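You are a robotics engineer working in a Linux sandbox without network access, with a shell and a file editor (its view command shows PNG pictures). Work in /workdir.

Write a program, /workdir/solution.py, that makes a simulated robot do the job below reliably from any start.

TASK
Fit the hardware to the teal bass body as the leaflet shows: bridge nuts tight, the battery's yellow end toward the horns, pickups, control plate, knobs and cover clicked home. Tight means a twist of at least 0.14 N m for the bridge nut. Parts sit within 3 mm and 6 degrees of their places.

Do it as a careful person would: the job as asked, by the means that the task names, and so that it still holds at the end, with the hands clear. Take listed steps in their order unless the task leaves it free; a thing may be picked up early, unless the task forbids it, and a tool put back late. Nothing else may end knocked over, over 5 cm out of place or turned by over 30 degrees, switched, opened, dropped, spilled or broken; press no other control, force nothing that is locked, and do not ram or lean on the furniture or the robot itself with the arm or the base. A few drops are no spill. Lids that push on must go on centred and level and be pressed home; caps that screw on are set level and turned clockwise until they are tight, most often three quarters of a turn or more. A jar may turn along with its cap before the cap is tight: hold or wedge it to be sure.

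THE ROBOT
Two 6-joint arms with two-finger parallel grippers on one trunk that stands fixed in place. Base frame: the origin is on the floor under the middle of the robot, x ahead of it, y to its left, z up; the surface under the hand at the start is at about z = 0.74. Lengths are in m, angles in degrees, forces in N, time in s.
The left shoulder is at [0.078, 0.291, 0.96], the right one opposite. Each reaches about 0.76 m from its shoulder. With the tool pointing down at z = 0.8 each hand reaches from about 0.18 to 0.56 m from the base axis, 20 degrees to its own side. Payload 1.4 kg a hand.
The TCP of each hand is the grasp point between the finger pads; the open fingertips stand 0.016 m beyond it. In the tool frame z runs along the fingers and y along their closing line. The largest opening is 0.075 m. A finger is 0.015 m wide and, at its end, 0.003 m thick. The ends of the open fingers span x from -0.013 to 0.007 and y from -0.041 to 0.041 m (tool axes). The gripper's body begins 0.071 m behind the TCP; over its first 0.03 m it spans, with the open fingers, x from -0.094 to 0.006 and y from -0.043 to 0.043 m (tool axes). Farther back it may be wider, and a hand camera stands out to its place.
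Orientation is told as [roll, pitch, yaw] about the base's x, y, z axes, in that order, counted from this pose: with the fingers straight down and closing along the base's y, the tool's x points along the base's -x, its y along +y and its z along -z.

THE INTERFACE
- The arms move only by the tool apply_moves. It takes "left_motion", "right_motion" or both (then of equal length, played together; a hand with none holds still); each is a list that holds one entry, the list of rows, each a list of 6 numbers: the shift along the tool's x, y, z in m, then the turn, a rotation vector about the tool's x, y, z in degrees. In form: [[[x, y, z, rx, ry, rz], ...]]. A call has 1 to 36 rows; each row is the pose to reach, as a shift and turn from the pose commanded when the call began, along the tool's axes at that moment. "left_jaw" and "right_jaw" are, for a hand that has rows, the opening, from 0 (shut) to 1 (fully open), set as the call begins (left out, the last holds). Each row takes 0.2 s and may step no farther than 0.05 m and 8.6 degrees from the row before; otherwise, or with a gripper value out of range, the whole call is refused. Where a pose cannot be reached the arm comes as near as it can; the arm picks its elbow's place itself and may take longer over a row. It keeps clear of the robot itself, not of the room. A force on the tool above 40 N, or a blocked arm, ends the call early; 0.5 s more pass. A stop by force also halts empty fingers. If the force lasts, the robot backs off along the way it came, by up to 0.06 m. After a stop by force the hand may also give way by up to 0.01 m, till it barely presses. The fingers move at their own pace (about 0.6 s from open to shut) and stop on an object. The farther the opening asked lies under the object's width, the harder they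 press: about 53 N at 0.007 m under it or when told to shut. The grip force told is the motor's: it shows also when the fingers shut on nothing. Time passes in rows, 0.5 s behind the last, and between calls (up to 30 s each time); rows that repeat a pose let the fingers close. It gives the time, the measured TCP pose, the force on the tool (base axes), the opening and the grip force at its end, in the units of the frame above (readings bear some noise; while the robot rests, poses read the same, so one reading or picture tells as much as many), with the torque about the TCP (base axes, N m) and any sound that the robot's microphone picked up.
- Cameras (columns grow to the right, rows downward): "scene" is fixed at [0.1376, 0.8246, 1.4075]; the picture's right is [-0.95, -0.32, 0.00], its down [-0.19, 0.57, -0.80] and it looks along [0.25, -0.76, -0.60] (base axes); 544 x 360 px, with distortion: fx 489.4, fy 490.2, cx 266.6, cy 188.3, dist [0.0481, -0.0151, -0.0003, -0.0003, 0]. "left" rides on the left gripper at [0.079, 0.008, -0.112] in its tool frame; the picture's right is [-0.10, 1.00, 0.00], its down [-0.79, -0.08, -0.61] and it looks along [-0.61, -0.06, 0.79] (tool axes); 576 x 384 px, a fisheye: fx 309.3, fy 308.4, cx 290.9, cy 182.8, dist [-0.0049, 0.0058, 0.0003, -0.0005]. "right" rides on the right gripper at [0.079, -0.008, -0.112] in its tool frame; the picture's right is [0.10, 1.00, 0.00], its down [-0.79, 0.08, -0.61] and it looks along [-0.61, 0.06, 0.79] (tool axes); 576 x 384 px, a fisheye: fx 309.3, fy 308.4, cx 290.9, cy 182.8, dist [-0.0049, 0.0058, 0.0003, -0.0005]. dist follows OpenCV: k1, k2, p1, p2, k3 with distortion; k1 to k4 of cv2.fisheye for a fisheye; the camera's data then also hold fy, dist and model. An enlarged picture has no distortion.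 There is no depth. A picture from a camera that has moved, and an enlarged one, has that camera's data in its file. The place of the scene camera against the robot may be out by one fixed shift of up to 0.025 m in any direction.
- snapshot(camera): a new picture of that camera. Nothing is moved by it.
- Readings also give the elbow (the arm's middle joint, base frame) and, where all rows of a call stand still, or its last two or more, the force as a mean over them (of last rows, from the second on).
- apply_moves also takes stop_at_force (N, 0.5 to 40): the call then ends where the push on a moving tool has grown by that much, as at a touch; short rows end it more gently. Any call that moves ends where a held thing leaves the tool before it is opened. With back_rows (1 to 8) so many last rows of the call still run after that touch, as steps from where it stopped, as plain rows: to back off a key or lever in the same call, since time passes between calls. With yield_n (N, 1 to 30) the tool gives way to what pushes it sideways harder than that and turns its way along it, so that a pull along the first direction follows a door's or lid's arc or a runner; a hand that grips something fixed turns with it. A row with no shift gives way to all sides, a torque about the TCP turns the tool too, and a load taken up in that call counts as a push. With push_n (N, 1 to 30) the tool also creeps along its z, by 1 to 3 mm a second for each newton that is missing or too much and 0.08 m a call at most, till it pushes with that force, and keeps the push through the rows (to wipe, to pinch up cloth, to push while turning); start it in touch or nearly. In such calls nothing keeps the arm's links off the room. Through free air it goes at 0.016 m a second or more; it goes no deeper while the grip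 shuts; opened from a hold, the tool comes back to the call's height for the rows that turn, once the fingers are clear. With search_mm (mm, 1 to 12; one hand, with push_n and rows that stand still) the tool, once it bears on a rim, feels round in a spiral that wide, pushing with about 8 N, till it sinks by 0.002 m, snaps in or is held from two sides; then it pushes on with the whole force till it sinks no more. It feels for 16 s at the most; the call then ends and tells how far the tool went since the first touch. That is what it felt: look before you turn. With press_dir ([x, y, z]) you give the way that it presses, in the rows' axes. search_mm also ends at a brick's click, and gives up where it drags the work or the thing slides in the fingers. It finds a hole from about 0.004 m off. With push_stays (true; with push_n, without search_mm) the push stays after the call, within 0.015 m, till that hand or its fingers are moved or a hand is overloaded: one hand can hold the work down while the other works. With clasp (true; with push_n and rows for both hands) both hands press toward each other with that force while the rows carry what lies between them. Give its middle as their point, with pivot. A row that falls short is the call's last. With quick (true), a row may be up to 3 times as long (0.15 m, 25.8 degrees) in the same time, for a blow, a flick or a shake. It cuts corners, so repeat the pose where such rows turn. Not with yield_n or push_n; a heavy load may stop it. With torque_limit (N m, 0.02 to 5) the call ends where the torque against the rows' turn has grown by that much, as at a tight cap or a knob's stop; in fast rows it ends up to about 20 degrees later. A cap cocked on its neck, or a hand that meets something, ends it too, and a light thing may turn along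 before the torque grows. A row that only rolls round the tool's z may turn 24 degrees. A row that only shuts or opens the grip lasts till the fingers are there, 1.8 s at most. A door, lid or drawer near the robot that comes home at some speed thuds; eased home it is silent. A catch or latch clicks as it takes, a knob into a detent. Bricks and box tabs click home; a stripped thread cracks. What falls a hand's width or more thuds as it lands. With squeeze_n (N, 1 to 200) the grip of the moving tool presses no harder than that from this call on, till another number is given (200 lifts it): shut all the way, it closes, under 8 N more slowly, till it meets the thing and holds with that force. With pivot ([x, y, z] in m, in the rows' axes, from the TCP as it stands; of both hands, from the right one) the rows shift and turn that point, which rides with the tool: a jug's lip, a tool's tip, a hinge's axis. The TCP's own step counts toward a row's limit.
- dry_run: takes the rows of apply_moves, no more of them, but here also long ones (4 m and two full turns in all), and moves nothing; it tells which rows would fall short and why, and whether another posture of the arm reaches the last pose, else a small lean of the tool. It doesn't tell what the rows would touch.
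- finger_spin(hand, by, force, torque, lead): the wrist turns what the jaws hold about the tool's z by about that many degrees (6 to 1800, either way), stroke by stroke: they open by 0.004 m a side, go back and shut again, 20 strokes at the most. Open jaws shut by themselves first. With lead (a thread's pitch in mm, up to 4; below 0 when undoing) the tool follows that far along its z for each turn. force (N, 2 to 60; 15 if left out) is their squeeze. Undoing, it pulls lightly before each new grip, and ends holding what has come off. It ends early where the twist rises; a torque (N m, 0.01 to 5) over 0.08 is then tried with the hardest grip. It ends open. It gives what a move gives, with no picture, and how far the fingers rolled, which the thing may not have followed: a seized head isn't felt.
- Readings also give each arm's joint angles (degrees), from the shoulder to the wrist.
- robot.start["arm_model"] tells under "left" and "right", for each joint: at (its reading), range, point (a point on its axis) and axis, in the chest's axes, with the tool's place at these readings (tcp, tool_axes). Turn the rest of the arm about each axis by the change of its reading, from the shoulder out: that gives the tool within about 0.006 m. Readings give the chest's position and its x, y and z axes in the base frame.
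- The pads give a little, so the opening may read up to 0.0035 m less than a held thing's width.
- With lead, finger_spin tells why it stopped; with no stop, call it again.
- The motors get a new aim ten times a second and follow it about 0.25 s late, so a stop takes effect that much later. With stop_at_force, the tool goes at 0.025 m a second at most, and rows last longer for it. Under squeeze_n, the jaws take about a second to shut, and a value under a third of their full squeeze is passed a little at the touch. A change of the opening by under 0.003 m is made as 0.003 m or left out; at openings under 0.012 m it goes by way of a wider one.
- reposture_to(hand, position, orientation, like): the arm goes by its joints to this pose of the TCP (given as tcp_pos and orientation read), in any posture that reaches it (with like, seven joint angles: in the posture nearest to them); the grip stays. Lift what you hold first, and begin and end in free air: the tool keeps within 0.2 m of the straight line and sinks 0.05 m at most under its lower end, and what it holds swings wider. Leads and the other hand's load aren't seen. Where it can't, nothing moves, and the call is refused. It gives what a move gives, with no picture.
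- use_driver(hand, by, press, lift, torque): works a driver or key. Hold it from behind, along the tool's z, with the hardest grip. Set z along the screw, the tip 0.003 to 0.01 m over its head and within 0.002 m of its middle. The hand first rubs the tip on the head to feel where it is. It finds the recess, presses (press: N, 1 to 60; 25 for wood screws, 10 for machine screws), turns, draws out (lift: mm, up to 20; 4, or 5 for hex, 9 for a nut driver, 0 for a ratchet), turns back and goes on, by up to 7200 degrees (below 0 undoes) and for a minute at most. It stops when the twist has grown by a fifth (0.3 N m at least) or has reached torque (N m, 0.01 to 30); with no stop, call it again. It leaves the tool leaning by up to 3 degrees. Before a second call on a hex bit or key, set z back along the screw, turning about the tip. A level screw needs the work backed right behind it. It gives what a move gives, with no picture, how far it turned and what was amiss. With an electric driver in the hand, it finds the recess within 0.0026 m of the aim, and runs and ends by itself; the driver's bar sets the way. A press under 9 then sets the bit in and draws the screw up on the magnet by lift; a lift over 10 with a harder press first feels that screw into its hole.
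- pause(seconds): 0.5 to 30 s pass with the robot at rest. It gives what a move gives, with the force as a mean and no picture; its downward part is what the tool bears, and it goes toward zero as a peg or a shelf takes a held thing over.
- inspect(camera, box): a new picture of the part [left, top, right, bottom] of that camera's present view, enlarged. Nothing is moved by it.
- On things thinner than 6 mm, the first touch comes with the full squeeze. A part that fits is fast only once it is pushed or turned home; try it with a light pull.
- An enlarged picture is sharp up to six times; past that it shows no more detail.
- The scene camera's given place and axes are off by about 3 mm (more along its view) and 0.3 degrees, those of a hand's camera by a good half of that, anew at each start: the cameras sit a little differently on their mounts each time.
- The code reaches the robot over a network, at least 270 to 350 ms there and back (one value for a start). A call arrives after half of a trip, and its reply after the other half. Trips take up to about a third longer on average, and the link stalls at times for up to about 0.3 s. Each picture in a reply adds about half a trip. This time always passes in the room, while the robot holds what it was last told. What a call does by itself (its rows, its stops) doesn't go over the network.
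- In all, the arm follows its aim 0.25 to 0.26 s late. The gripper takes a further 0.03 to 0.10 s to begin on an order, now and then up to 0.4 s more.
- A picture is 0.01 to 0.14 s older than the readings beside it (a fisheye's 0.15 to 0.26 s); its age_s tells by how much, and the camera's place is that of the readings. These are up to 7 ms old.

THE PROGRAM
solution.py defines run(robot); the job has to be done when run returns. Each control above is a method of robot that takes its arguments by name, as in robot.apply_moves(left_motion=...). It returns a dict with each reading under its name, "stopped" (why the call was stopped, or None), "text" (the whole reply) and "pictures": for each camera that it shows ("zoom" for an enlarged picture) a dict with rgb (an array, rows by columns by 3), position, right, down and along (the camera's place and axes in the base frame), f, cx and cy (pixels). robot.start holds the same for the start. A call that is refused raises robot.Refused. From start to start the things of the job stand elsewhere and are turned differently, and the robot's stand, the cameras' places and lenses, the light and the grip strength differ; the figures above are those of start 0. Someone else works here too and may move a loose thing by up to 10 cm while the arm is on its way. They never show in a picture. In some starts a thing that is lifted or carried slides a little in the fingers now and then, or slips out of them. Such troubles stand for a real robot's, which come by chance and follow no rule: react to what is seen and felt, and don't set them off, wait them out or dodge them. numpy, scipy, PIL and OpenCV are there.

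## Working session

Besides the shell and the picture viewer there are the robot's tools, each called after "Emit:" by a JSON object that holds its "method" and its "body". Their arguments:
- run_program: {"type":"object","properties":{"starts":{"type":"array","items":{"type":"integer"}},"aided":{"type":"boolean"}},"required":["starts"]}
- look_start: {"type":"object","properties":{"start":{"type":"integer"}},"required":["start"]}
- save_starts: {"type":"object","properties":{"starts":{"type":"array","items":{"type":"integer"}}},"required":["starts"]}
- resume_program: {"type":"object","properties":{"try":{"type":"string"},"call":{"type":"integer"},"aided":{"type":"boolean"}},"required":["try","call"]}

Start 0 reads:
time: 0.0
left_tcp_pos: [0.298, 0.1493, 0.9824]
left_orientation: [-0.3, 0.0, -0.1]
left_force: [0.9, 0.8, 0.0]
left_ft_torque: [-0.05, 0.01, 0.06]
left_width: 0.075
left_grasp_force: 0.1
left_joint angles: [28.0, 10.3, 0.0, 92.8, 76.8, 89.7, 27.9]
left_elbow: [0.119, 0.268, 1.22]
right_tcp_pos: [0.3065, -0.1318, 0.9822]
right_orientation: [0.3, 0.1, 0.1]
right_force: [-0.1, -0.6, 0.3]
right_ft_torque: [0.0, 0.0, -0.03]
right_width: 0.075
right_grasp_force: 0.1
right_joint angles: [29.9, 13.8, 0.0, 88.6, 77.5, 89.7, 29.8]
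right_elbow: [0.1321, -0.258, 1.216]
chest position: [-0.0001, 0.0001, 0.96]
chest axes: [[1.0, 0.0004, 0.0], [-0.0004, 1.0, 0.0], [0.0, 0.0, 1.0]]
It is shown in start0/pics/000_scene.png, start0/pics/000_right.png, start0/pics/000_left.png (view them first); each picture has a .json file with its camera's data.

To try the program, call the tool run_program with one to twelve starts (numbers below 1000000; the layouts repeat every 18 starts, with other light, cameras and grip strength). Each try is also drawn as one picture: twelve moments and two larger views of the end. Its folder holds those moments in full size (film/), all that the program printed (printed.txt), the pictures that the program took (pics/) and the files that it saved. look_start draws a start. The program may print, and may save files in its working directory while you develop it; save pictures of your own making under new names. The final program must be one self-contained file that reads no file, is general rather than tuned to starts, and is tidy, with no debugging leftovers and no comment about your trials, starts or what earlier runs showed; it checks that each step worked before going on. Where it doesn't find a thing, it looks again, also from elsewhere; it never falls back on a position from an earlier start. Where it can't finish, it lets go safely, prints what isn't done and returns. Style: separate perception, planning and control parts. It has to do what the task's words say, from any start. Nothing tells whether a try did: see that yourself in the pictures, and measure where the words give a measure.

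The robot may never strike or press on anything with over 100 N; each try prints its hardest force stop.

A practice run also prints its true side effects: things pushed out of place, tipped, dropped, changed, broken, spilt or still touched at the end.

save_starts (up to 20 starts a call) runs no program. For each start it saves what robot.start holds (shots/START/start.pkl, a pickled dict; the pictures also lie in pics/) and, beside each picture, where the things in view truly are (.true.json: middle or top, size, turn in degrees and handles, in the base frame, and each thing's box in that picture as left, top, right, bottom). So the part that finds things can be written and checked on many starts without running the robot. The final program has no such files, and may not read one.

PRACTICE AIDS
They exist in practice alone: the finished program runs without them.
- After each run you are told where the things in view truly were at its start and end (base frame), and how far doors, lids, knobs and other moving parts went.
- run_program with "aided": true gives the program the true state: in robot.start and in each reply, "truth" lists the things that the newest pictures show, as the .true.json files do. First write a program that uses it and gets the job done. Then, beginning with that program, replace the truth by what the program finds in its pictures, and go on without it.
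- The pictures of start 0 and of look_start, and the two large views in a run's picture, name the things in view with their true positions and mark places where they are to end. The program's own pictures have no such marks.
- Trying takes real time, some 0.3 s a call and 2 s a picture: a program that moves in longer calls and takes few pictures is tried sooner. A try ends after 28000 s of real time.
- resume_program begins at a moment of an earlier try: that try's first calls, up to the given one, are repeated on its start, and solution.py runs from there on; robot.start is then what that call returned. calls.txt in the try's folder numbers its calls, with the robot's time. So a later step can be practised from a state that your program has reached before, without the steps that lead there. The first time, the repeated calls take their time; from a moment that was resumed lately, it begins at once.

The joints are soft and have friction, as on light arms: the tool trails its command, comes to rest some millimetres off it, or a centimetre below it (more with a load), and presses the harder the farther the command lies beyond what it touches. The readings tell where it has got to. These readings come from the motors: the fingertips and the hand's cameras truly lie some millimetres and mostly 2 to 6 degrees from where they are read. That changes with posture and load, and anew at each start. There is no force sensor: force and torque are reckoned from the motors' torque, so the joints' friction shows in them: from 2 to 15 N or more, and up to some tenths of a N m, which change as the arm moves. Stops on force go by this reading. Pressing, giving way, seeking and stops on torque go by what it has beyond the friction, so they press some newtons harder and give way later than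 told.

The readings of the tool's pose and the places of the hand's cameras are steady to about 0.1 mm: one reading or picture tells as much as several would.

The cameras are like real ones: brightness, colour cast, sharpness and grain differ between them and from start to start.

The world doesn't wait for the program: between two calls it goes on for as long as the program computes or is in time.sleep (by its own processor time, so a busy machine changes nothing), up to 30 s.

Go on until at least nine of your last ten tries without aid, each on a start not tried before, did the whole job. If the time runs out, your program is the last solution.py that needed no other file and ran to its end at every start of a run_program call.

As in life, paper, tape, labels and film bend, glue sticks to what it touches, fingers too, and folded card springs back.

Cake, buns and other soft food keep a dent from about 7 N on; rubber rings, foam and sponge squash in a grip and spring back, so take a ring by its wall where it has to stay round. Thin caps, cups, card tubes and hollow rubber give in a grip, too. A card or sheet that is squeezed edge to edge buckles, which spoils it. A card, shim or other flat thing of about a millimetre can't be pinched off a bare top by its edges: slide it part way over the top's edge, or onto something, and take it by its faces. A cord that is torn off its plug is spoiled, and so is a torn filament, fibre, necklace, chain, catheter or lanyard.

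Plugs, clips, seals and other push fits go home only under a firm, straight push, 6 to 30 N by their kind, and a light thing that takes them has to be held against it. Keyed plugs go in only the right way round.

```bash
cd /workdir; ls -laR . | head -100; nproc; free -g; python3 -c "import cv2, numpy, scipy; print(cv2.__version__, numpy.__version__, scipy.__version__)"
```

```text
.:
total 16
drwxr-xr-x  4 agent agent 4096 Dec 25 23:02 .
drwxr-xr-x 22 root  root  4096 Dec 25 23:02 ..
drwxr-xr-x  2 agent agent 4096 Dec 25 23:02 pics
drwxr-xr-x  3 agent agent 4096 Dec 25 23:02 start0

./pics:
total 8
drwxr-xr-x 2 agent agent 4096 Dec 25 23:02 .
drwxr-xr-x 4 agent agent 4096 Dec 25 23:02 ..

./start0:
total 12
drwxr-xr-x 3 agent agent 4096 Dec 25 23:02 .
drwxr-xr-x 4 agent agent 4096 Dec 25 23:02 ..
drwxr-xr-x 2 agent agent 4096 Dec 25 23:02 pics

./start0/pics:
total 976
drwxr-xr-x 2 agent agent   4096 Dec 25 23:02 .
drwxr-xr-x 3 agent agent   4096 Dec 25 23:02 ..
-rw-r--r-- 1 agent agent    277 Jan  1  1970 000_left.json
-rw-r--r-- 1 agent agent 332599 Jan  1  1970 000_left.png
-rw-r--r-- 1 agent agent    276 Jan  1  1970 000_right.json
-rw-r--r-- 1 agent agent 331288 Jan  1  1970 000_right.png
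-rw-r--r-- 1 agent agent    278 Jan  1  1970 000_scene.json
-rw-r--r-- 1 agent agent 310852 Jan  1  1970 000_scene.png
2
               total        used        free      shared  buff/cache   available
Mem:               3           0           3           0           0           3
Swap:              0           0           0
4.12.0 2.3.5 1.16.1
```

View /workdir/start0/pics/000_scene.png

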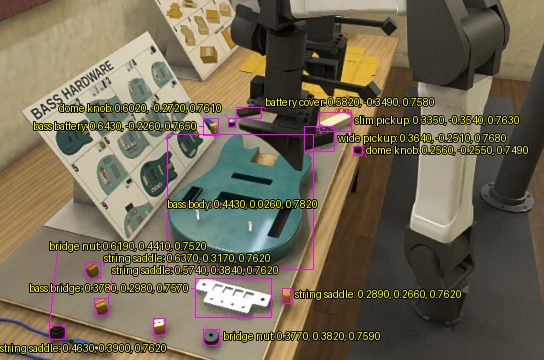

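View /workdir/start0/pics/000_left.png

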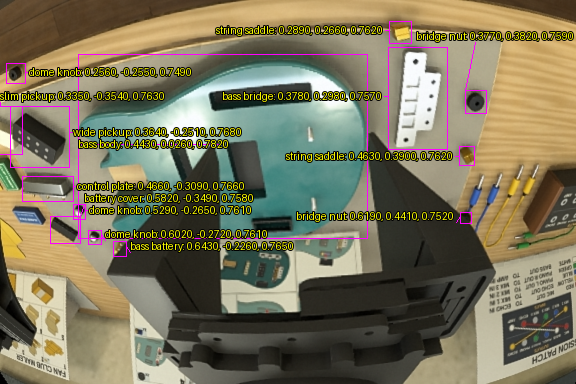

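View /workdir/start0/pics/000_right.png

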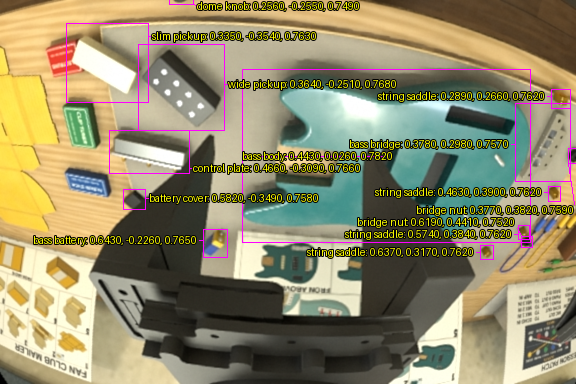

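Emit:
{"method": "save_starts", "body": {"starts": [0,1,2,3,4,5,6,7,8,9,10,11,12,13,14,15,16,17]}}

```text
shots/0: start.pkl, pics/000_scene.true.json, pics/000_right.true.json, pics/000_left.true.json
shots/1: start.pkl, pics/000_scene.true.json, pics/000_right.true.json, pics/000_left.true.json
shots/2: start.pkl, pics/000_scene.true.json, pics/000_right.true.json, pics/000_left.true.json
shots/3: start.pkl, pics/000_scene.true.json, pics/000_right.true.json, pics/000_left.true.json
shots/4: start.pkl, pics/000_scene.true.json, pics/000_right.true.json, pics/000_left.true.json
shots/5: start.pkl, pics/000_scene.true.json, pics/000_right.true.json, pics/000_left.true.json
shots/6: start.pkl, pics/000_scene.true.json, pics/000_right.true.json, pics/000_left.true.json
shots/7: start.pkl, pics/000_scene.true.json, pics/000_right.true.json, pics/000_left.true.json
shots/8: start.pkl, pics/000_scene.true.json, pics/000_right.true.json, pics/000_left.true.json
shots/9: start.pkl, pics/000_scene.true.json, pics/000_right.true.json, pics/000_left.true.json
shots/10: start.pkl, pics/000_scene.true.json, pics/000_right.true.json, pics/000_left.true.json
shots/11: start.pkl, pics/000_scene.true.json, pics/000_right.true.json, pics/000_left.true.json
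shots/12: start.pkl, pics/000_scene.true.json, pics/000_right.true.json, pics/000_left.true.json
shots/13: start.pkl, pics/000_scene.true.json, pics/000_right.true.json, pics/000_left.true.json
shots/14: start.pkl, pics/000_scene.true.json, pics/000_right.true.json, pics/000_left.true.json
shots/15: start.pkl, pics/000_scene.true.json, pics/000_right.true.json, pics/000_left.true.json
shots/16: start.pkl, pics/000_scene.true.json, pics/000_right.true.json, pics/000_left.true.json
shots/17: start.pkl, pics/000_scene.true.json, pics/000_right.true.json, pics/000_left.true.json
```

```bash
cd /workdir; cat start0/pics/*.json; ls -R shots | head -40
```

```text
{"position": [0.2185, 0.1572, 1.0943], "right": [0.0983, 0.9952, -0.0055], "down": [0.7868, -0.0743, 0.6128], "along": [0.6094, -0.0646, -0.7902], "f": 309.3, "cx": 290.9, "cy": 182.8, "fy": 308.4, "dist": [-0.0049, 0.0058, 0.0003, -0.0005], "model": "fisheye", "age_s": 0.192}{"position": [0.2274, -0.1396, 1.0936], "right": [-0.1002, 0.9949, 0.0046], "down": [0.7876, 0.0766, 0.6115], "along": [0.6081, 0.0648, -0.7912], "f": 309.3, "cx": 290.9, "cy": 182.8, "fy": 308.4, "dist": [-0.0049, 0.0058, 0.0003, -0.0005], "model": "fisheye", "age_s": 0.242}{"position": [0.1376, 0.8246, 1.4075], "right": [-0.9487, -0.3161, 0.0], "down": [-0.1883, 0.5652, -0.8032], "along": [0.2539, -0.762, -0.5958], "f": 489.4, "cx": 266.6, "cy": 188.3, "fy": 490.2, "dist": [0.0481, -0.0151, -0.0003, -0.0003, 0], "model": "radial", "age_s": 0.082}shots:
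0
1
10
11
12
13
14
15
16
17
2
3
4
5
6
7
8
9

shots/0:
pics
start.pkl

shots/0/pics:
000_left.json
000_left.png
000_left.true.json
000_right.json
000_right.png
000_right.true.json
000_scene.json
000_scene.png
000_scene.true.json

shots/1:
pics
start.pkl

shots/1/pics:
```

```bash
cd /workdir; cat shots/0/pics/000_scene.true.json; echo; cat shots/0/pics/000_left.true.json | head -c 3000; python3 -c "
import pickle
s=pickle.load(open('shots/0/start.pkl','rb'))
for k,v in s.items():
    if k=='pictures':
        for c,p in v.items(): print(c,{a:(b if a!='rgb' else b.shape) for a,b in p.items()})
    else: print(k,':',v)
"
```

```text
{"time_s": 0.0, "things": [{"name": "bass body", "centre": [0.443, 0.026, 0.782], "size": [0.402, 0.27, 0.061], "yaw": -90.0, "tilt": 0, "foot_top_z": [0.752, 0.813], "box": [167, 134, 313, 269]}, {"name": "bass bridge", "centre": [0.378, 0.298, 0.757], "size": [0.048, 0.13, 0.011], "yaw": -90.0, "tilt": 0, "foot_top_z": [0.752, 0.763], "box": [195, 278, 271, 317]}, {"name": "string saddle", "centre": [0.463, 0.39, 0.762], "size": [0.016, 0.014, 0.02], "yaw": 31.0, "tilt": 0, "foot_top_z": [0.752, 0.772], "box": [153, 318, 165, 335]}, {"name": "string saddle", "centre": [0.289, 0.266, 0.762], "size": [0.016, 0.014, 0.02], "yaw": 104.0, "tilt": 0, "foot_top_z": [0.752, 0.772], "box": [282, 288, 291, 303]}, {"name": "string saddle", "centre": [0.574, 0.384, 0.762], "size": [0.016, 0.014, 0.02], "yaw": -132.0, "tilt": 0, "foot_top_z": [0.752, 0.772], "box": [94, 298, 108, 315]}, {"name": "string saddle", "centre": [0.637, 0.317, 0.762], "size": [0.016, 0.014, 0.02], "yaw": -106.0, "tilt": 0, "foot_top_z": [0.752, 0.772], "box": [85, 262, 100, 278]}, {"name": "bass battery", "centre": [0.643, -0.226, 0.765], "size": [0.048, 0.017, 0.026], "yaw": 145.0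, "tilt": 0, "foot_top_z": [0.752, 0.778], "box": [203, 118, 218, 135]}, {"name": "wide pickup", "centre": [0.364, -0.251, 0.768], "size": [0.036, 0.09, 0.032], "yaw": 136.0, "tilt": 0, "foot_top_z": [0.752, 0.784], "box": [304, 126, 334, 151]}, {"name": "slim pickup", "centre": [0.335, -0.354, 0.763], "size": [0.02, 0.09, 0.032], "yaw": 113.0, "tilt": 88, "foot_top_z": [0.752, 0.775], "box": [319, 112, 351, 131]}, {"name": "bridge nut", "centre": [0.377, 0.382, 0.759], "size": [0.022, 0.022, 0.014], "yaw": -147.0, "tilt": 0, "foot_top_z": [0.752, 0.766], "box": [203, 329, 219, 345]}, {"name": "bridge nut", "centre": [0.619, 0.441, 0.752], "size": [0.022, 0.022, 0.014], "yaw": -2.0, "tilt": 154, "foot_top_z": [0.739, 0.764], "box": [49, 325, 65, 339]}, {"name": "control plate", "centre": [0.466, -0.309, 0.766], "size": [0.122, 0.03, 0.037], "yaw": 81.0, "tilt": 78, "foot_top_z": [0.748, 0.785]}, {"name": "dome knob", "centre": [0.529, -0.265, 0.761], "size": [0.019, 0.019, 0.019], "yaw": 176.0, "tilt": 0, "foot_top_z": [0.752, 0.771]}, {"name": "dome knob", "centre": [0.602, -0.272, 0.761], "size": [0.019, 0.019, 0.019], "yaw": 150.0, "tilt": 0, "foot_top_z": [0.752, 0.771], "box": [228, 118, 235, 127]}, {"name": "dome knob", "centre": [0.256, -0.255, 0.749], "size": [0.019, 0.019, 0.019], "yaw": -121.0, "tilt": 180, "foot_top_z": [0.74, 0.759], "box": [353, 146, 362, 155]}, {"name": "battery cover", "centre": [0.582, -0.349, 0.758], "size": [0.063, 0.032, 0.012], "yaw": -141.0, "tilt": 0, "foot_top_z": [0.752, 0.764], "box": [236, 107, 261, 118]}]}
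{"time_s": 0.0, "things": [{"name": "bass body", "centre": [0.443, 0.026, 0.782], "size": [0.402, 0.27, 0.061], "yaw": -90.0, "tilt": 0, "foot_top_z": [0.752, 0.813], "box": [78, 54, 367, 238]}, {"name": "bass bridge", "centre": [0.378, 0.298, 0.757], "size": [0.048, 0.13, 0.011], "yaw": -90.0, "tilt": 0, "foot_top_z": [0.752, 0.763], "box": [388, 47, 447, 149]}, {"name": "string saddle", "centre": [0.463, 0.39, 0.762], "size": [0.016, 0.014, 0.02], "yaw": 31.0, "tilt": 0, "foot_top_z": [0.752, 0.772], "box": [459, 146, 474, 165]}, {"name": "string saddle", "centre": [0.289, 0.266, 0.762], "size": [0.016, 0.014, 0.02], "yaw": 104.0, "tilt": 0, "foot_top_z": [0.752, 0.772], "box": [389, 21, 411, 43]}, {"name": "string saddle", "centre": [0.574, 0.384, 0.762], "size": [0.016, 0.014, 0.02], "yaw": -132.0, "tilt": 0, "foot_top_z": [0.752, 0.772]}, {"name": "string saddle", "centre": [0.637, 0.317, 0.762], "size": [0.016, 0.014, 0.02], "yaw": -106.0, "tilt": 0, "foot_top_z": [0.752, 0.772]}, {"name": "bass battery", "centre": [0.643, -0.226, 0.765], "size": [0.048, 0.017, 0.026], "yaw": 145.0, "tilt": 0, "foot_top_z": [0.752, 0.778], "box": [113, 241, 126, 256]}, {"name": "wide pickup", "centre": [0.364, -0.251, 0.768], "size": [0.036, 0.09, 0.032], "yaw": 136.0, "tilt": 0, "foot_top_z": [0.752, 0.784], "box": [10, 106, 69, 167]}, {"name": "slim pickup", "centre": [0.335, -0.354, 0.763], "size": [0.02, 0.09, 0.032], "yaw": 113.0, "tilt": 88, "foot_top_z": [0.752, 0.775], "box": [-25, 106, 22, 154]}, {"name": "bridge nut", "centre": [0.377, 0.382, 0.759], "size": [0.022, 0.022, 0.014], "yaw": -147.0, "tilt": 0, "foot_top_z": [0.752, 0.766], "box": [465, 90, 486, 113]}, {"name": "bridge nut", "centre": [0.619, 0.441, 0.752], "size": [0.022, 0.022, 0.014], "yaw": -2.0, "tilt": 154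, "foot_top_z": [0.739, 0.764], "box": [460, 212, 471, 223]}, {"name": "control plate", "centre": [0.466, -0.309, 0.766], "size": [0.122, 0.03, 0.037], "yaw": 81.0, "tilt": 78, "foot_top_z": [0.748, 0.785], "box": [22, 176, 73, 201]}, {"name": "dome knob", "centre": [0.529, -0.265, 0.761], "size": [0.019, 0.019, 0.019], "yaw": 176.0, "tilt": 0, "foot_top_z": [0.752, 0.771], "box": [73, 204, 85, 219]}, {"name": "dome knob", "centre": [0.602, -0.272, 0.761], "size": [0.019, 0.019, 0.019], "yaw": 150.0, "tilt": 0, "foot_top_z": [0.752, 0.771], "box": [88, 230, 101, 244]}, {"name": "dome knob", "centre": [0.256, -0.255, 0.749], "size": [0.019, 0.019, 0.019], "yaw": -121.0, "tilt": 180, "foot_top_z": [0.74, 0.759], "box": [6, 63, 25, 83]}, {"name": "battery cover", "centre": [0.582, -0.349, 0.758], "size": [0.063, 0.032, 0.012], "yaw": -141.0, "tilt": 0, "foot_top_z": [0.752, 0.764], "box": [50, 216, 80, 243]}]}stopped : None
text : time: 0.0
left_tcp_pos: [0.298, 0.1493, 0.9824]
left_orientation: [-0.3, 0.0, -0.1]
left_force: [0.9, 0.8, 0.0]
left_ft_torque: [-0.05, 0.01, 0.06]
left_width: 0.075
left_grasp_force: 0.1
left_joint angles: [28.0, 10.3, 0.0, 92.8, 76.8, 89.7, 27.9]
left_elbow: [0.119, 0.268, 1.22]
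right_tcp_pos: [0.3065, -0.1318, 0.9822]
right_orientation: [0.3, 0.1, 0.1]
right_force: [-0.1, -0.6, 0.3]
right_ft_torque: [0.0, 0.0, -0.03]
right_width: 0.075
right_grasp_force: 0.1
right_joint angles: [29.9, 13.8, 0.0, 88.6, 77.5, 89.7, 29.8]
right_elbow: [0.1321, -0.258, 1.216]
chest position: [-0.0001, 0.0001, 0.96]
chest axes: [[1.0, 0.0004, 0.0], [-0.0004, 1.0, 0.0], [0.0, 0.0, 1.0]]
time : 0.0
left_tcp_pos : [0.298, 0.1493, 0.9824]
left_orientation : [-0.3, 0.0, -0.1]
left_force : [0.9, 0.8, 0.0]
left_ft_torque : [-0.05, 0.01, 0.06]
left_width : 0.075
left_grasp_force : 0.1
left_joint angles : [28.0, 10.3, 0.0, 92.8, 76.8, 89.7, 27.9]
left_elbow : [0.119, 0.268, 1.22]
right_tcp_pos : [0.3065, -0.1318, 0.9822]
right_orientation : [0.3, 0.1, 0.1]
right_force : [-0.1, -0.6, 0.3]
right_ft_torque : [0.0, 0.0, -0.03]
right_width : 0.075
right_grasp_force : 0.1
right_joint angles : [29.9, 13.8, 0.0, 88.6, 77.5, 89.7, 29.8]
right_elbow : [0.1321, -0.258, 1.216]
chest position : [-0.0001, 0.0001, 0.96]
chest axes : [[1.0, 0.0004, 0.0], [-0.0004, 1.0, 0.0], [0.0, 0.0, 1.0]]
scene {'position': array([0.1376, 0.8246, 1.4075]), 'right': array([-0.9487, -0.3161,  0.    ]), 'down': array([-0.1883,  0.5652, -0.8032]), 'along': array([ 0.2539, -0.762 , -0.5958]), 'f': 489.4, 'cx': 266.6, 'cy': 188.3, 'fy': 490.2, 'dist': array([ 0.0481, -0.0151, -0.0003, -0.0003,  0.    ]), 'model': 'radial', 'age_s': 0.082, 'rgb': (360, 544, 3)}
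right {'position': array([ 0.2274, -0.1396,  1.0936]), 'right': array([-0.1002,  0.9949,  0.0046]), 'down': array([0.7876, 0.0766, 0.6115]), 'along': array([ 0.6081,  0.0648, -0.7912]), 'f': 309.3, 'cx': 290.9, 'cy': 182.8, 'fy': 308.4, 'dist': array([-0.0049,  0.0058,  0.0003, -0.0005]), 'model': 'fisheye', 'age_s': 0.242, 'rgb': (384, 576, 3)}
left {'position': array([0.2185, 0.1572, 1.0943]), 'right': array([ 0.0983,  0.9952, -0.0055]), 'down': array([ 0.7868, -0.0743,  0.6128]), 'along': array([ 0.6094, -0.0646, -0.7902]), 'f': 309.3, 'cx': 290.9, 'cy': 182.8, 'fy': 308.4, 'dist': array([-0.0049,  0.0058,  0.0003, -0.0005]), 'model': 'fisheye', 'age_s': 0.192, 'rgb': (384, 576, 3)}
arm_model : {'left': {'at': [28.03, 10.3, 0.0, 92.81, 76.79, 89.74, 27.92], 'range': [[-148.0, 173.0], [-88.0, 118.0], [0.0, 0.0], [2.0, 175.0], [-88.0, 88.0], [2.0, 178.0], [-118.0, 118.0]], 'point': [[0.06, 0.3, -0.0409], [0.0776, 0.2906, 0.0], [0.0776, 0.2906, 0.0], [0.1193, 0.2684, 0.2597], [0.342, 0.1499, 0.2626], [0.377, 0.1313, 0.1886], [0.3421, 0.1497, 0.1533]], 'axis': [[0.0, 0.0, -1.0], [0.4699, 0.8827, 0.0], [0.0, 0.0, 0.0], [0.4699, 0.8827, 0.0], [0.4699, 0.8827, 0.0], [0.8827, -0.4699, 0.0017], [0.0006, 0.0048, 1.0]], 'slides': [False, False, False, False, False, False, False], 'tcp': [0.298, 0.1491, 0.0223], 'tool_axes': [[-1.0, 0.0019, 0.0006], [0.0019, 1.0, -0.0048], [-0.0006, -0.0048, -1.0]]}, 'right': {'at': [29.92, 13.82, 0.0, 88.6, 77.52, 89.7, 29.84], 'range': [[-148.0, 173.0], [-88.0, 118.0], [0.0, 0.0], [2.0, 175.0], [-88.0, 88.0], [2.0, 178.0], [-118.0, 118.0]], 'point': [[0.06, -0.3, -0.0409], [0.0773, -0.29, 0.0], [0.0773, -0.29, 0.0], [0.132, -0.2586, 0.2564], [0.3505, -0.1328, 0.2623], [0.3848, -0.113, 0.1883], [0.3505, -0.1326, 0.153]], 'axis': [[0.0, 0.0, 1.0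], [-0.4988, 0.8667, 0.0], [0.0, 0.0, 0.0], [-0.4988, 0.8667, 0.0], [-0.4988, 0.8667, 0.0], [-0.8667, -0.4988, -0.001], [-0.0018, 0.005, -1.0]], 'slides': [False, False, False, False, False, False, False], 'tcp': [0.3063, -0.132, 0.022], 'tool_axes': [[-1.0, -0.0014, 0.0018], [-0.0014, 1.0, 0.005], [-0.0018, 0.005, -1.0]]}}
```

```bash
cd /workdir; python3 -c "
from PIL import Image
for name in ['scene','left','right']:
    ims=[Image.open(f'shots/{i}/pics/000_{name}.png') for i in range(18)]
    w,h=ims[0].size
    for k in range(2):
        M=Image.new('RGB',(w*3,h*3))
        for i in range(9): M.paste(ims[k*9+i],((i%3)*w,(i//3)*h))
        M.save(f'/tmp/m_{name}{k}.png')
"
```

```text
(no output)
```

View /tmp/m_scene0.png

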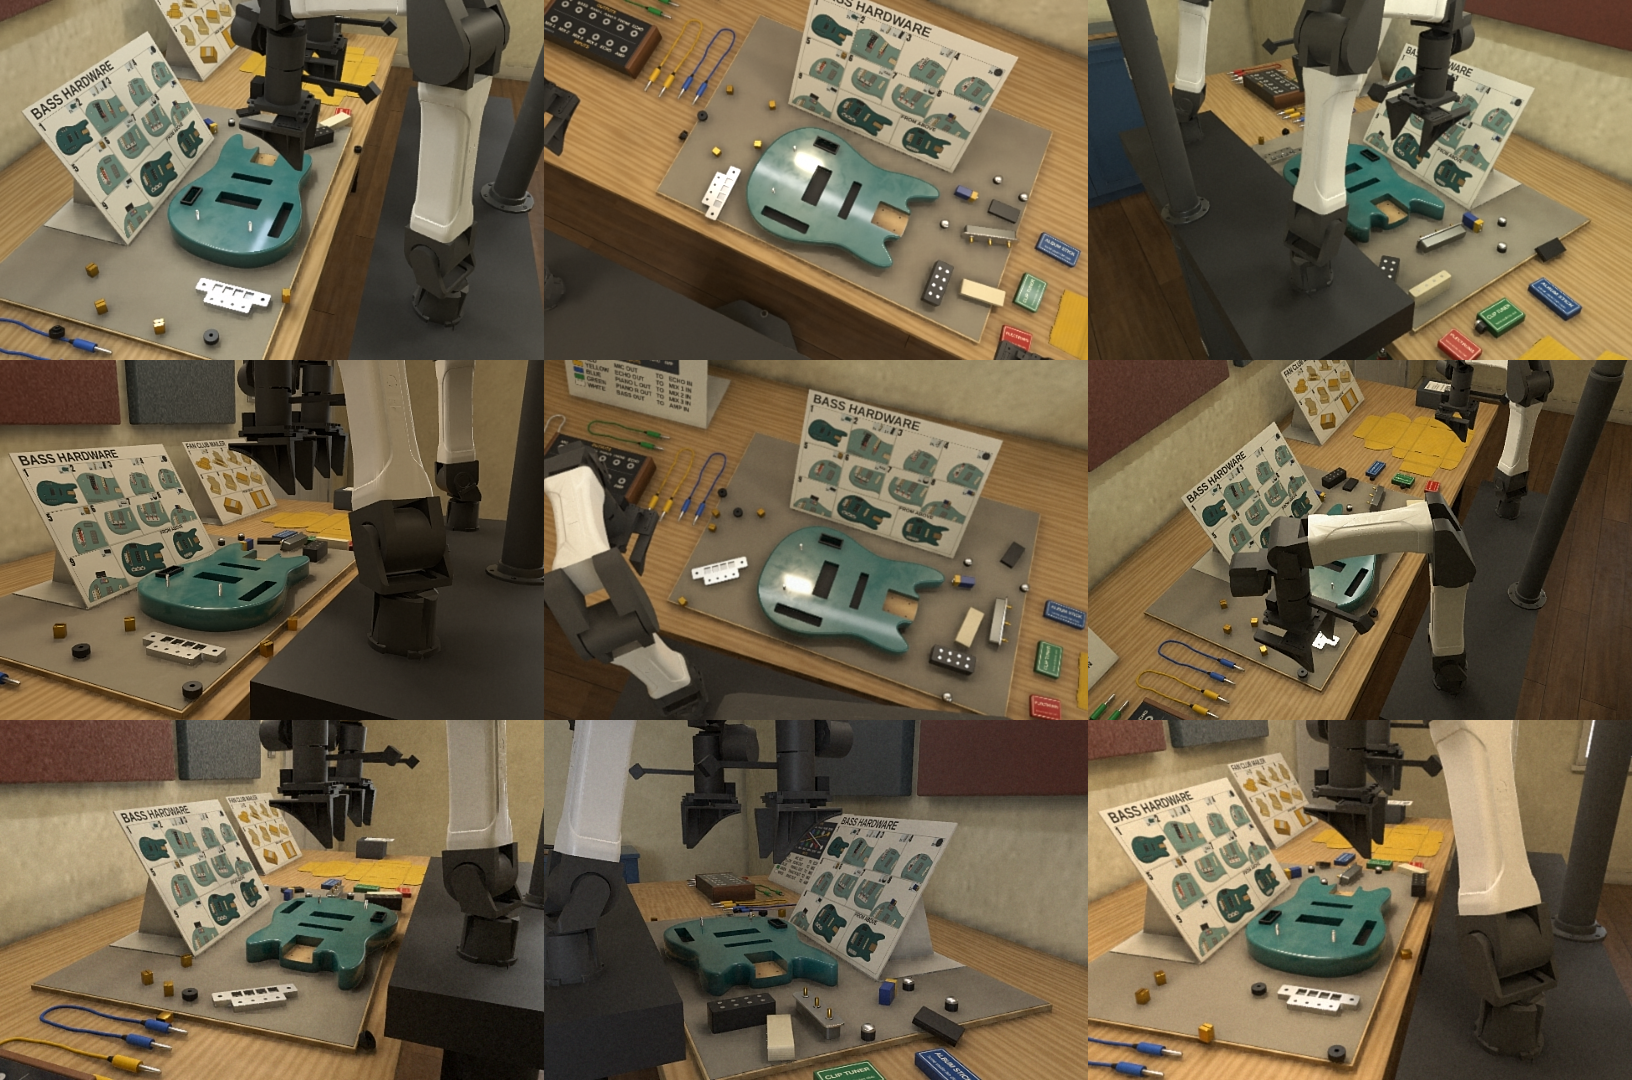

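View /tmp/m_scene1.png

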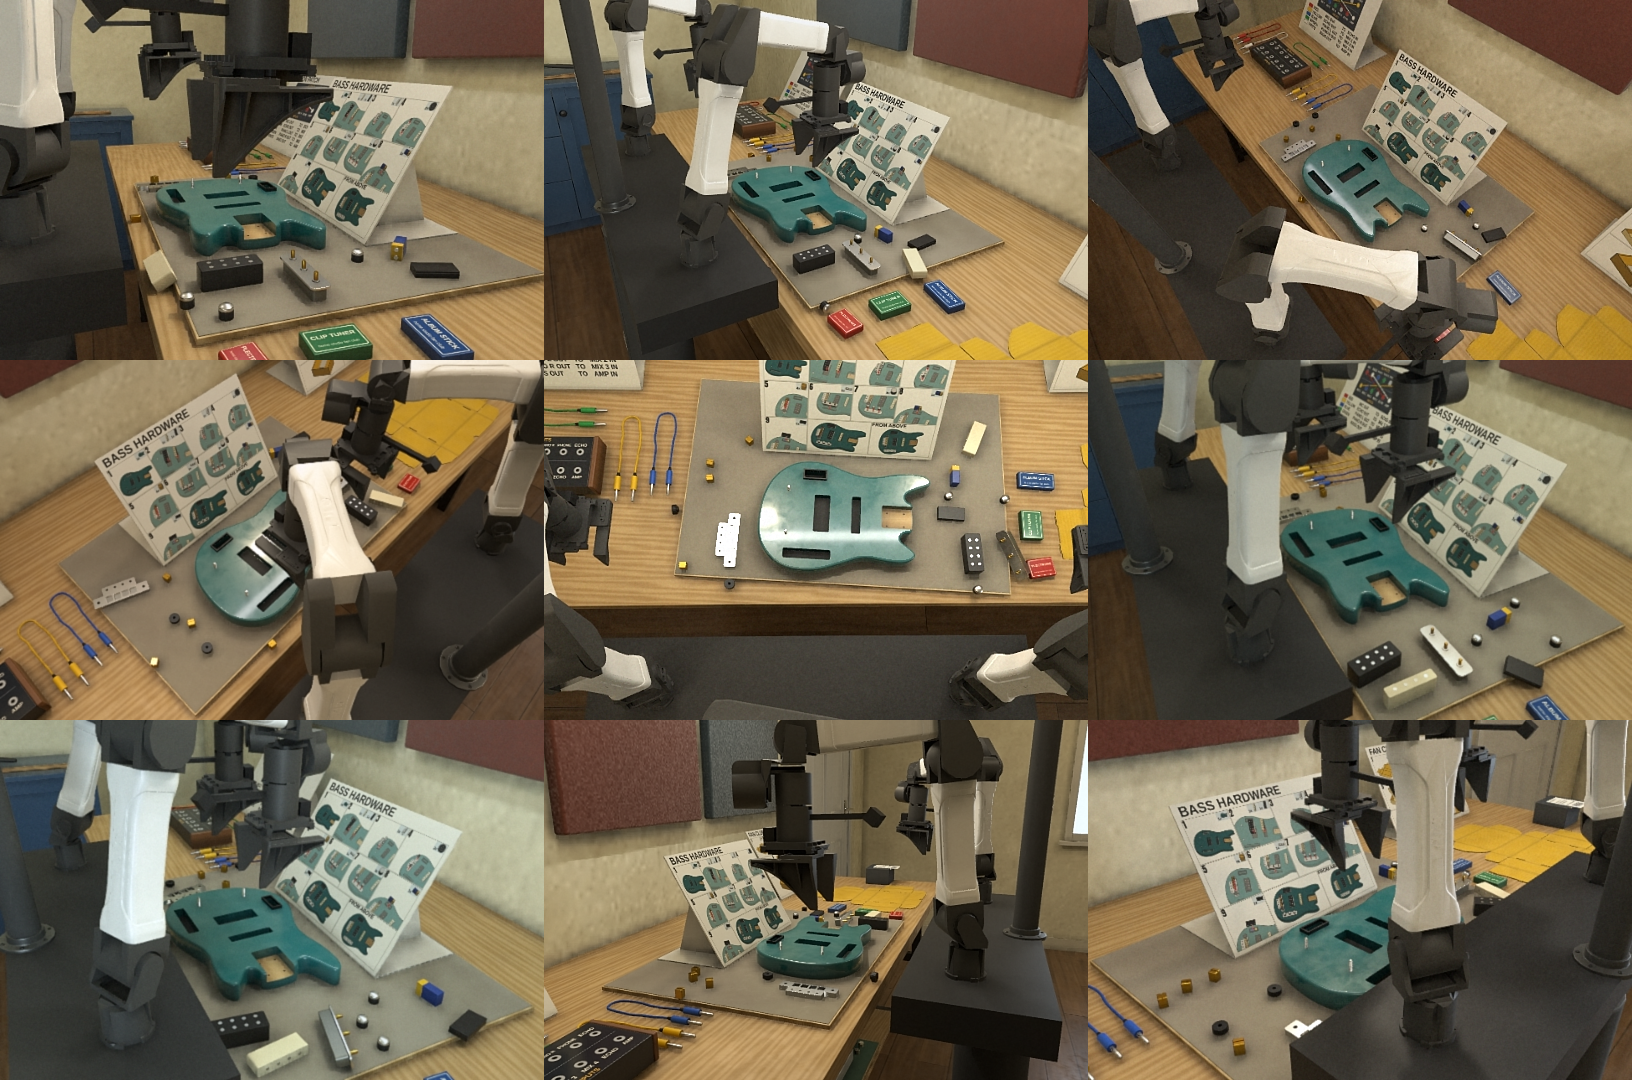

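```bash
cd /workdir; cat > /tmp/truth.py <<'E'
import json,glob
for s in range(18):
    d={}
    for c in ['scene','left','right']:
        for t in json.load(open(f'shots/{s}/pics/000_{c}.true.json'))['things']:
            d[(t['name'],tuple(t['centre']))]=t
    print('--- start',s,len(d))
    for k in sorted(d):
        t=d[k]; print('  %-15s'%t['name'],t['centre'],t['size'],'yaw',t['yaw'],'tilt',t['tilt'],t['foot_top_z'], {a:b for a,b in t.items() if a not in('name','centre','size','yaw','tilt','foot_top_z','box')} or '')
E
python3 /tmp/truth.py > /tmp/truth.txt; head -110 /tmp/truth.txt
```

```text
--- start 0 16
  bass battery    [0.643, -0.226, 0.765] [0.048, 0.017, 0.026] yaw 145.0 tilt 0 [0.752, 0.778] 
  bass body       [0.443, 0.026, 0.782] [0.402, 0.27, 0.061] yaw -90.0 tilt 0 [0.752, 0.813] 
  bass bridge     [0.378, 0.298, 0.757] [0.048, 0.13, 0.011] yaw -90.0 tilt 0 [0.752, 0.763] 
  battery cover   [0.582, -0.349, 0.758] [0.063, 0.032, 0.012] yaw -141.0 tilt 0 [0.752, 0.764] 
  bridge nut      [0.377, 0.382, 0.759] [0.022, 0.022, 0.014] yaw -147.0 tilt 0 [0.752, 0.766] 
  bridge nut      [0.619, 0.441, 0.752] [0.022, 0.022, 0.014] yaw -2.0 tilt 154 [0.739, 0.764] 
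  control plate   [0.466, -0.309, 0.766] [0.122, 0.03, 0.037] yaw 81.0 tilt 78 [0.748, 0.785] 
  dome knob       [0.256, -0.255, 0.749] [0.019, 0.019, 0.019] yaw -121.0 tilt 180 [0.74, 0.759] 
  dome knob       [0.529, -0.265, 0.761] [0.019, 0.019, 0.019] yaw 176.0 tilt 0 [0.752, 0.771] 
  dome knob       [0.602, -0.272, 0.761] [0.019, 0.019, 0.019] yaw 150.0 tilt 0 [0.752, 0.771] 
  slim pickup     [0.335, -0.354, 0.763] [0.02, 0.09, 0.032] yaw 113.0 tilt 88 [0.752, 0.775] 
  string saddle   [0.289, 0.266, 0.762] [0.016, 0.014, 0.02] yaw 104.0 tilt 0 [0.752, 0.772] 
  string saddle   [0.463, 0.39, 0.762] [0.016, 0.014, 0.02] yaw 31.0 tilt 0 [0.752, 0.772] 
  string saddle   [0.574, 0.384, 0.762] [0.016, 0.014, 0.02] yaw -132.0 tilt 0 [0.752, 0.772] 
  string saddle   [0.637, 0.317, 0.762] [0.016, 0.014, 0.02] yaw -106.0 tilt 0 [0.752, 0.772] 
  wide pickup     [0.364, -0.251, 0.768] [0.036, 0.09, 0.032] yaw 136.0 tilt 0 [0.752, 0.784] 
--- start 1 16
  bass battery    [0.628, -0.38, 0.765] [0.048, 0.017, 0.026] yaw -90.0 tilt 0 [0.752, 0.778] 
  bass body       [0.493, -0.124, 0.782] [0.402, 0.27, 0.061] yaw -90.0 tilt 0 [0.752, 0.813] 
  bass bridge     [0.399, 0.13, 0.757] [0.048, 0.13, 0.011] yaw -88.0 tilt 0 [0.752, 0.763] 
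  battery cover   [0.628, -0.47, 0.758] [0.063, 0.032, 0.012] yaw -90.0 tilt 0 [0.752, 0.764] 
  bridge nut      [0.487, 0.275, 0.751] [0.022, 0.022, 0.014] yaw -5.0 tilt 55 [0.738, 0.764] 
  bridge nut      [0.548, 0.255, 0.759] [0.022, 0.022, 0.014] yaw -27.0 tilt 0 [0.752, 0.766] 
  control plate   [0.555, -0.459, 0.766] [0.122, 0.03, 0.037] yaw -73.0 tilt 78 [0.748, 0.785] 
  dome knob       [0.545, -0.361, 0.761] [0.019, 0.019, 0.019] yaw -59.0 tilt 0 [0.752, 0.771] 
  dome knob       [0.678, -0.499, 0.761] [0.019, 0.019, 0.019] yaw 28.0 tilt 0 [0.752, 0.771] 
  dome knob       [0.693, -0.434, 0.761] [0.019, 0.019, 0.019] yaw -149.0 tilt 0 [0.752, 0.771] 
  slim pickup     [0.436, -0.483, 0.762] [0.02, 0.09, 0.032] yaw -126.0 tilt 90 [0.752, 0.772] 
  string saddle   [0.48, 0.179, 0.762] [0.016, 0.014, 0.02] yaw 76.0 tilt 0 [0.752, 0.772] 
  string saddle   [0.537, 0.101, 0.762] [0.016, 0.014, 0.02] yaw 111.0 tilt 0 [0.752, 0.772] 
  string saddle   [0.636, 0.227, 0.762] [0.016, 0.014, 0.02] yaw -159.0 tilt 0 [0.752, 0.772] 
  string saddle   [0.643, 0.116, 0.762] [0.016, 0.014, 0.02] yaw -147.0 tilt 0 [0.752, 0.772] 
  wide pickup     [0.413, -0.39, 0.768] [0.036, 0.09, 0.032] yaw -90.0 tilt 0 [0.752, 0.784] 
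--- start 2 16
  bass battery    [0.478, -0.28, 0.765] [0.048, 0.017, 0.026] yaw -90.0 tilt 0 [0.752, 0.778] 
  bass body       [0.343, -0.024, 0.782] [0.402, 0.27, 0.061] yaw -90.0 tilt 0 [0.752, 0.813] 
  bass bridge     [0.278, 0.248, 0.757] [0.048, 0.13, 0.011] yaw -90.0 tilt 0 [0.752, 0.763] 
  battery cover   [0.552, -0.424, 0.754] [0.063, 0.032, 0.012] yaw 177.0 tilt 28 [0.74, 0.767] 
  bridge nut      [0.179, 0.356, 0.751] [0.022, 0.022, 0.014] yaw -172.0 tilt 57 [0.738, 0.764] 
  bridge nut      [0.363, 0.38, 0.751] [0.022, 0.022, 0.014] yaw -169.0 tilt 90 [0.735, 0.767] 
  control plate   [0.387, -0.272, 0.766] [0.122, 0.03, 0.037] yaw 174.0 tilt 78 [0.748, 0.785] 
  dome knob       [0.287, -0.471, 0.749] [0.019, 0.019, 0.019] yaw 175.0 tilt 87 [0.735, 0.763] 
  dome knob       [0.47, -0.367, 0.761] [0.019, 0.019, 0.019] yaw 39.0 tilt 0 [0.752, 0.771] 
  dome knob       [0.539, -0.311, 0.761] [0.019, 0.019, 0.019] yaw -174.0 tilt 0 [0.752, 0.771] 
  slim pickup     [0.263, -0.37, 0.768] [0.02, 0.09, 0.032] yaw -90.0 tilt 0 [0.752, 0.784] 
  string saddle   [0.213, 0.311, 0.762] [0.016, 0.014, 0.02] yaw 152.0 tilt 0 [0.752, 0.772] 
  string saddle   [0.268, 0.354, 0.762] [0.016, 0.014, 0.02] yaw -127.0 tilt 0 [0.752, 0.772] 
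  string saddle   [0.471, 0.206, 0.762] [0.016, 0.014, 0.02] yaw -103.0 tilt 0 [0.752, 0.772] 
  string saddle   [0.487, 0.278, 0.762] [0.016, 0.014, 0.02] yaw 148.0 tilt 0 [0.752, 0.772] 
  wide pickup     [0.215, -0.303, 0.768] [0.036, 0.09, 0.032] yaw 130.0 tilt 0 [0.752, 0.784] 
--- start 3 16
  bass battery    [0.565, -0.298, 0.765] [0.048, 0.017, 0.026] yaw 87.0 tilt 0 [0.752, 0.778] 
  bass body       [0.443, -0.024, 0.782] [0.402, 0.27, 0.061] yaw -90.0 tilt 0 [0.752, 0.813] 
  bass bridge     [0.378, 0.248, 0.757] [0.048, 0.13, 0.011] yaw -90.0 tilt 0 [0.752, 0.763] 
  battery cover   [0.545, -0.391, 0.758] [0.063, 0.032, 0.012] yaw -156.0 tilt 0 [0.752, 0.764] 
  bridge nut      [0.296, 0.332, 0.759] [0.022, 0.022, 0.014] yaw -55.0 tilt 0 [0.752, 0.766] 
  bridge nut      [0.496, 0.314, 0.759] [0.022, 0.022, 0.014] yaw -48.0 tilt 0 [0.752, 0.766] 
  control plate   [0.473, -0.388, 0.766] [0.122, 0.03, 0.037] yaw 86.0 tilt 78 [0.748, 0.785] 
  dome knob       [0.279, -0.376, 0.749] [0.019, 0.019, 0.019] yaw -138.0 tilt 0 [0.74, 0.759] 
  dome knob       [0.631, -0.391, 0.761] [0.019, 0.019, 0.019] yaw 159.0 tilt 0 [0.752, 0.771] 
  dome knob       [0.651, -0.318, 0.761] [0.019, 0.019, 0.019] yaw 33.0 tilt 0 [0.752, 0.771] 
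  slim pickup     [0.382, -0.438, 0.756] [0.02, 0.09, 0.032] yaw -93.0 tilt 180 [0.74, 0.772] 
  string saddle   [0.273, 0.176, 0.75] [0.016, 0.014, 0.02] yaw 69.0 tilt 0 [0.74, 0.76] 
  string saddle   [0.275, 0.074, 0.75] [0.016, 0.014, 0.02] yaw 107.0 tilt 0 [0.74, 0.76] 
  string saddle   [0.496, 0.215, 0.762] [0.016, 0.014, 0.02] yaw 45.0 tilt 0 [0.752, 0.772] 
  string saddle   [0.574, 0.281, 0.762] [0.016, 0.014, 0.02] yaw -148.0 tilt 0 [0.752, 0.772] 
  wide pickup     [0.382, -0.315, 0.768] [0.036, 0.09, 0.032] yaw -178.0 tilt 0 [0.752, 0.784] 
--- start 4 16
  bass battery    [0.503, -0.171, 0.765] [0.048, 0.017, 0.026] yaw 99.0 tilt 0 [0.752, 0.778] 
  bass body       [0.399, 0.079, 0.783] [0.402, 0.27, 0.061] yaw -93.0 tilt 0 [0.752, 0.813] 
  bass bridge     [0.362, 0.379, 0.757] [0.048, 0.13, 0.011] yaw 32.0 tilt 0 [0.752, 0.763] 
  battery cover   [0.61, -0.274, 0.758] [0.063, 0.032, 0.012] yaw 159.0 tilt 0 [0.752, 0.764] 
  bridge nut      [0.528, 0.398, 0.759] [0.022, 0.022, 0.014] yaw -132.0 tilt 0 [0.752, 0.766] 
  bridge nut      [0.571, 0.457, 0.759] [0.022, 0.022, 0.014] yaw -3.0 tilt 0 [0.752, 0.766] 
  control plate   [0.43, -0.266, 0.766] [0.122, 0.03, 0.037] yaw -1.0 tilt 78 [0.748, 0.785] 
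  dome knob       [0.237, -0.181, 0.761] [0.019, 0.019, 0.019] yaw -108.0 tilt 0 [0.752, 0.771] 
  dome knob       [0.533, -0.309, 0.761] [0.019, 0.019, 0.019] yaw -41.0 tilt 0 [0.752, 0.771] 
  dome knob       [0.56, -0.176, 0.761] [0.019, 0.019, 0.019] yaw 116.0 tilt 0 [0.752, 0.771] 
  slim pickup     [0.398, -0.201, 0.762] [0.02, 0.09, 0.032] yaw 64.0 tilt 90 [0.752, 0.772] 
  string saddle   [0.268, 0.433, 0.762] [0.016, 0.014, 0.02] yaw -118.0 tilt 0 [0.752, 0.772] 
  string saddle   [0.467, 0.442, 0.762] [0.016, 0.014, 0.02] yaw 88.0 tilt 0 [0.752, 0.772] 
  string saddle   [0.508, 0.449, 0.762] [0.016, 0.014, 0.02] yaw -116.0 tilt 0 [0.752, 0.772] 
  string saddle   [0.542, 0.341, 0.762] [0.016, 0.014, 0.02] yaw 147.0 tilt 0 [0.752, 0.772] 
  wide pickup     [0.314, -0.176, 0.768] [0.036, 0.09, 0.032] yaw 179.0 tilt 0 [0.752, 0.784] 
--- start 5 16
  bass battery    [0.653, -0.261, 0.765] [0.048, 0.017, 0.026] yaw 174.0 tilt 0 [0.752, 0.778] 
  bass body       [0.465, -0.02, 0.782] [0.402, 0.27, 0.061] yaw -92.0 tilt 0 [0.752, 0.813] 
  bass bridge     [0.41, 0.254, 0.757] [0.048, 0.13, 0.011] yaw -92.0 tilt 0 [0.752, 0.763] 
  battery cover   [0.587, -0.371, 0.758] [0.063, 0.032, 0.012] yaw -92.0 tilt 0 [0.752, 0.764] 
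  bridge nut      [0.303, 0.116, 0.749] [0.022, 0.022, 0.014] yaw 69.0 tilt 19 [0.738, 0.76] 
  bridge nut      [0.382, 0.356, 0.759] [0.022, 0.022, 0.014] yaw -175.0 tilt 0 [0.752, 0.766] 
  control plate   [0.48, -0.332, 0.766] [0.122, 0.03, 0.037] yaw 98.0 tilt 78 [0.748, 0.785] 
  dome knob       [0.422, -0.442, 0.749] [0.019, 0.019, 0.019] yaw -48.0 tilt 180 [0.74, 0.759] 
  dome knob       [0.537, -0.445, 0.749] [0.019, 0.019, 0.019] yaw 10.0 tilt 180 [0.74, 0.759] 
  dome knob       [0.537, -0.25, 0.761] [0.019, 0.019, 0.019] yaw -18.0 tilt 0 [0.752, 0.771] 
  slim pickup     [0.33, -0.354, 0.762] [0.02, 0.09, 0.032] yaw 59.0 tilt 90 [0.752, 0.772] 
  string saddle   [0.497, 0.34, 0.762] [0.016, 0.014, 0.02] yaw -40.0 tilt 0 [0.752, 0.772] 
  string saddle   [0.563, 0.276, 0.762] [0.016, 0.014, 0.02] yaw 24.0 tilt 0 [0.752, 0.772] 
  string saddle   [0.614, 0.321, 0.762] [0.016, 0.014, 0.02] yaw 1.0 tilt 0 [0.752, 0.772] 
  string saddle   [0.671, 0.257, 0.762] [0.016, 0.014, 0.02] yaw 44.0 tilt 0 [0.752, 0.772] 
  wide pickup     [0.648, -0.369, 0.768] [0.036, 0.09, 0.032] yaw -18.0 tilt 0 [0.752, 0.784] 
--- start 6 16
  bass battery    [0.51, -0.23, 0.765] [0.048, 0.017, 0.026] yaw -88.0 tilt 0 [0.752, 0.778] 
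  bass body       [0.337, 0.056, 0.782] [0.402, 0.27, 0.061] yaw 88.0 tilt 0 [0.752, 0.813] 
  bass bridge     [0.361, 0.342, 0.757] [0.048, 0.13, 0.011] yaw -53.0 tilt 0 [0.752, 0.763] 
  battery cover   [0.525, -0.302, 0.758] [0.063, 0.032, 0.012] yaw -137.0 tilt 0 [0.752, 0.764] 
  bridge nut      [0.19, 0.383, 0.751] [0.022, 0.022, 0.014] yaw 42.0 tilt 51 [0.735, 0.767] 
  bridge nut      [0.458, 0.373, 0.759] [0.022, 0.022, 0.014] yaw -68.0 tilt 0 [0.752, 0.766] 
  control plate   [0.394, -0.284, 0.77] [0.122, 0.03, 0.037] yaw -88.0 tilt 0 [0.752, 0.789] 
```

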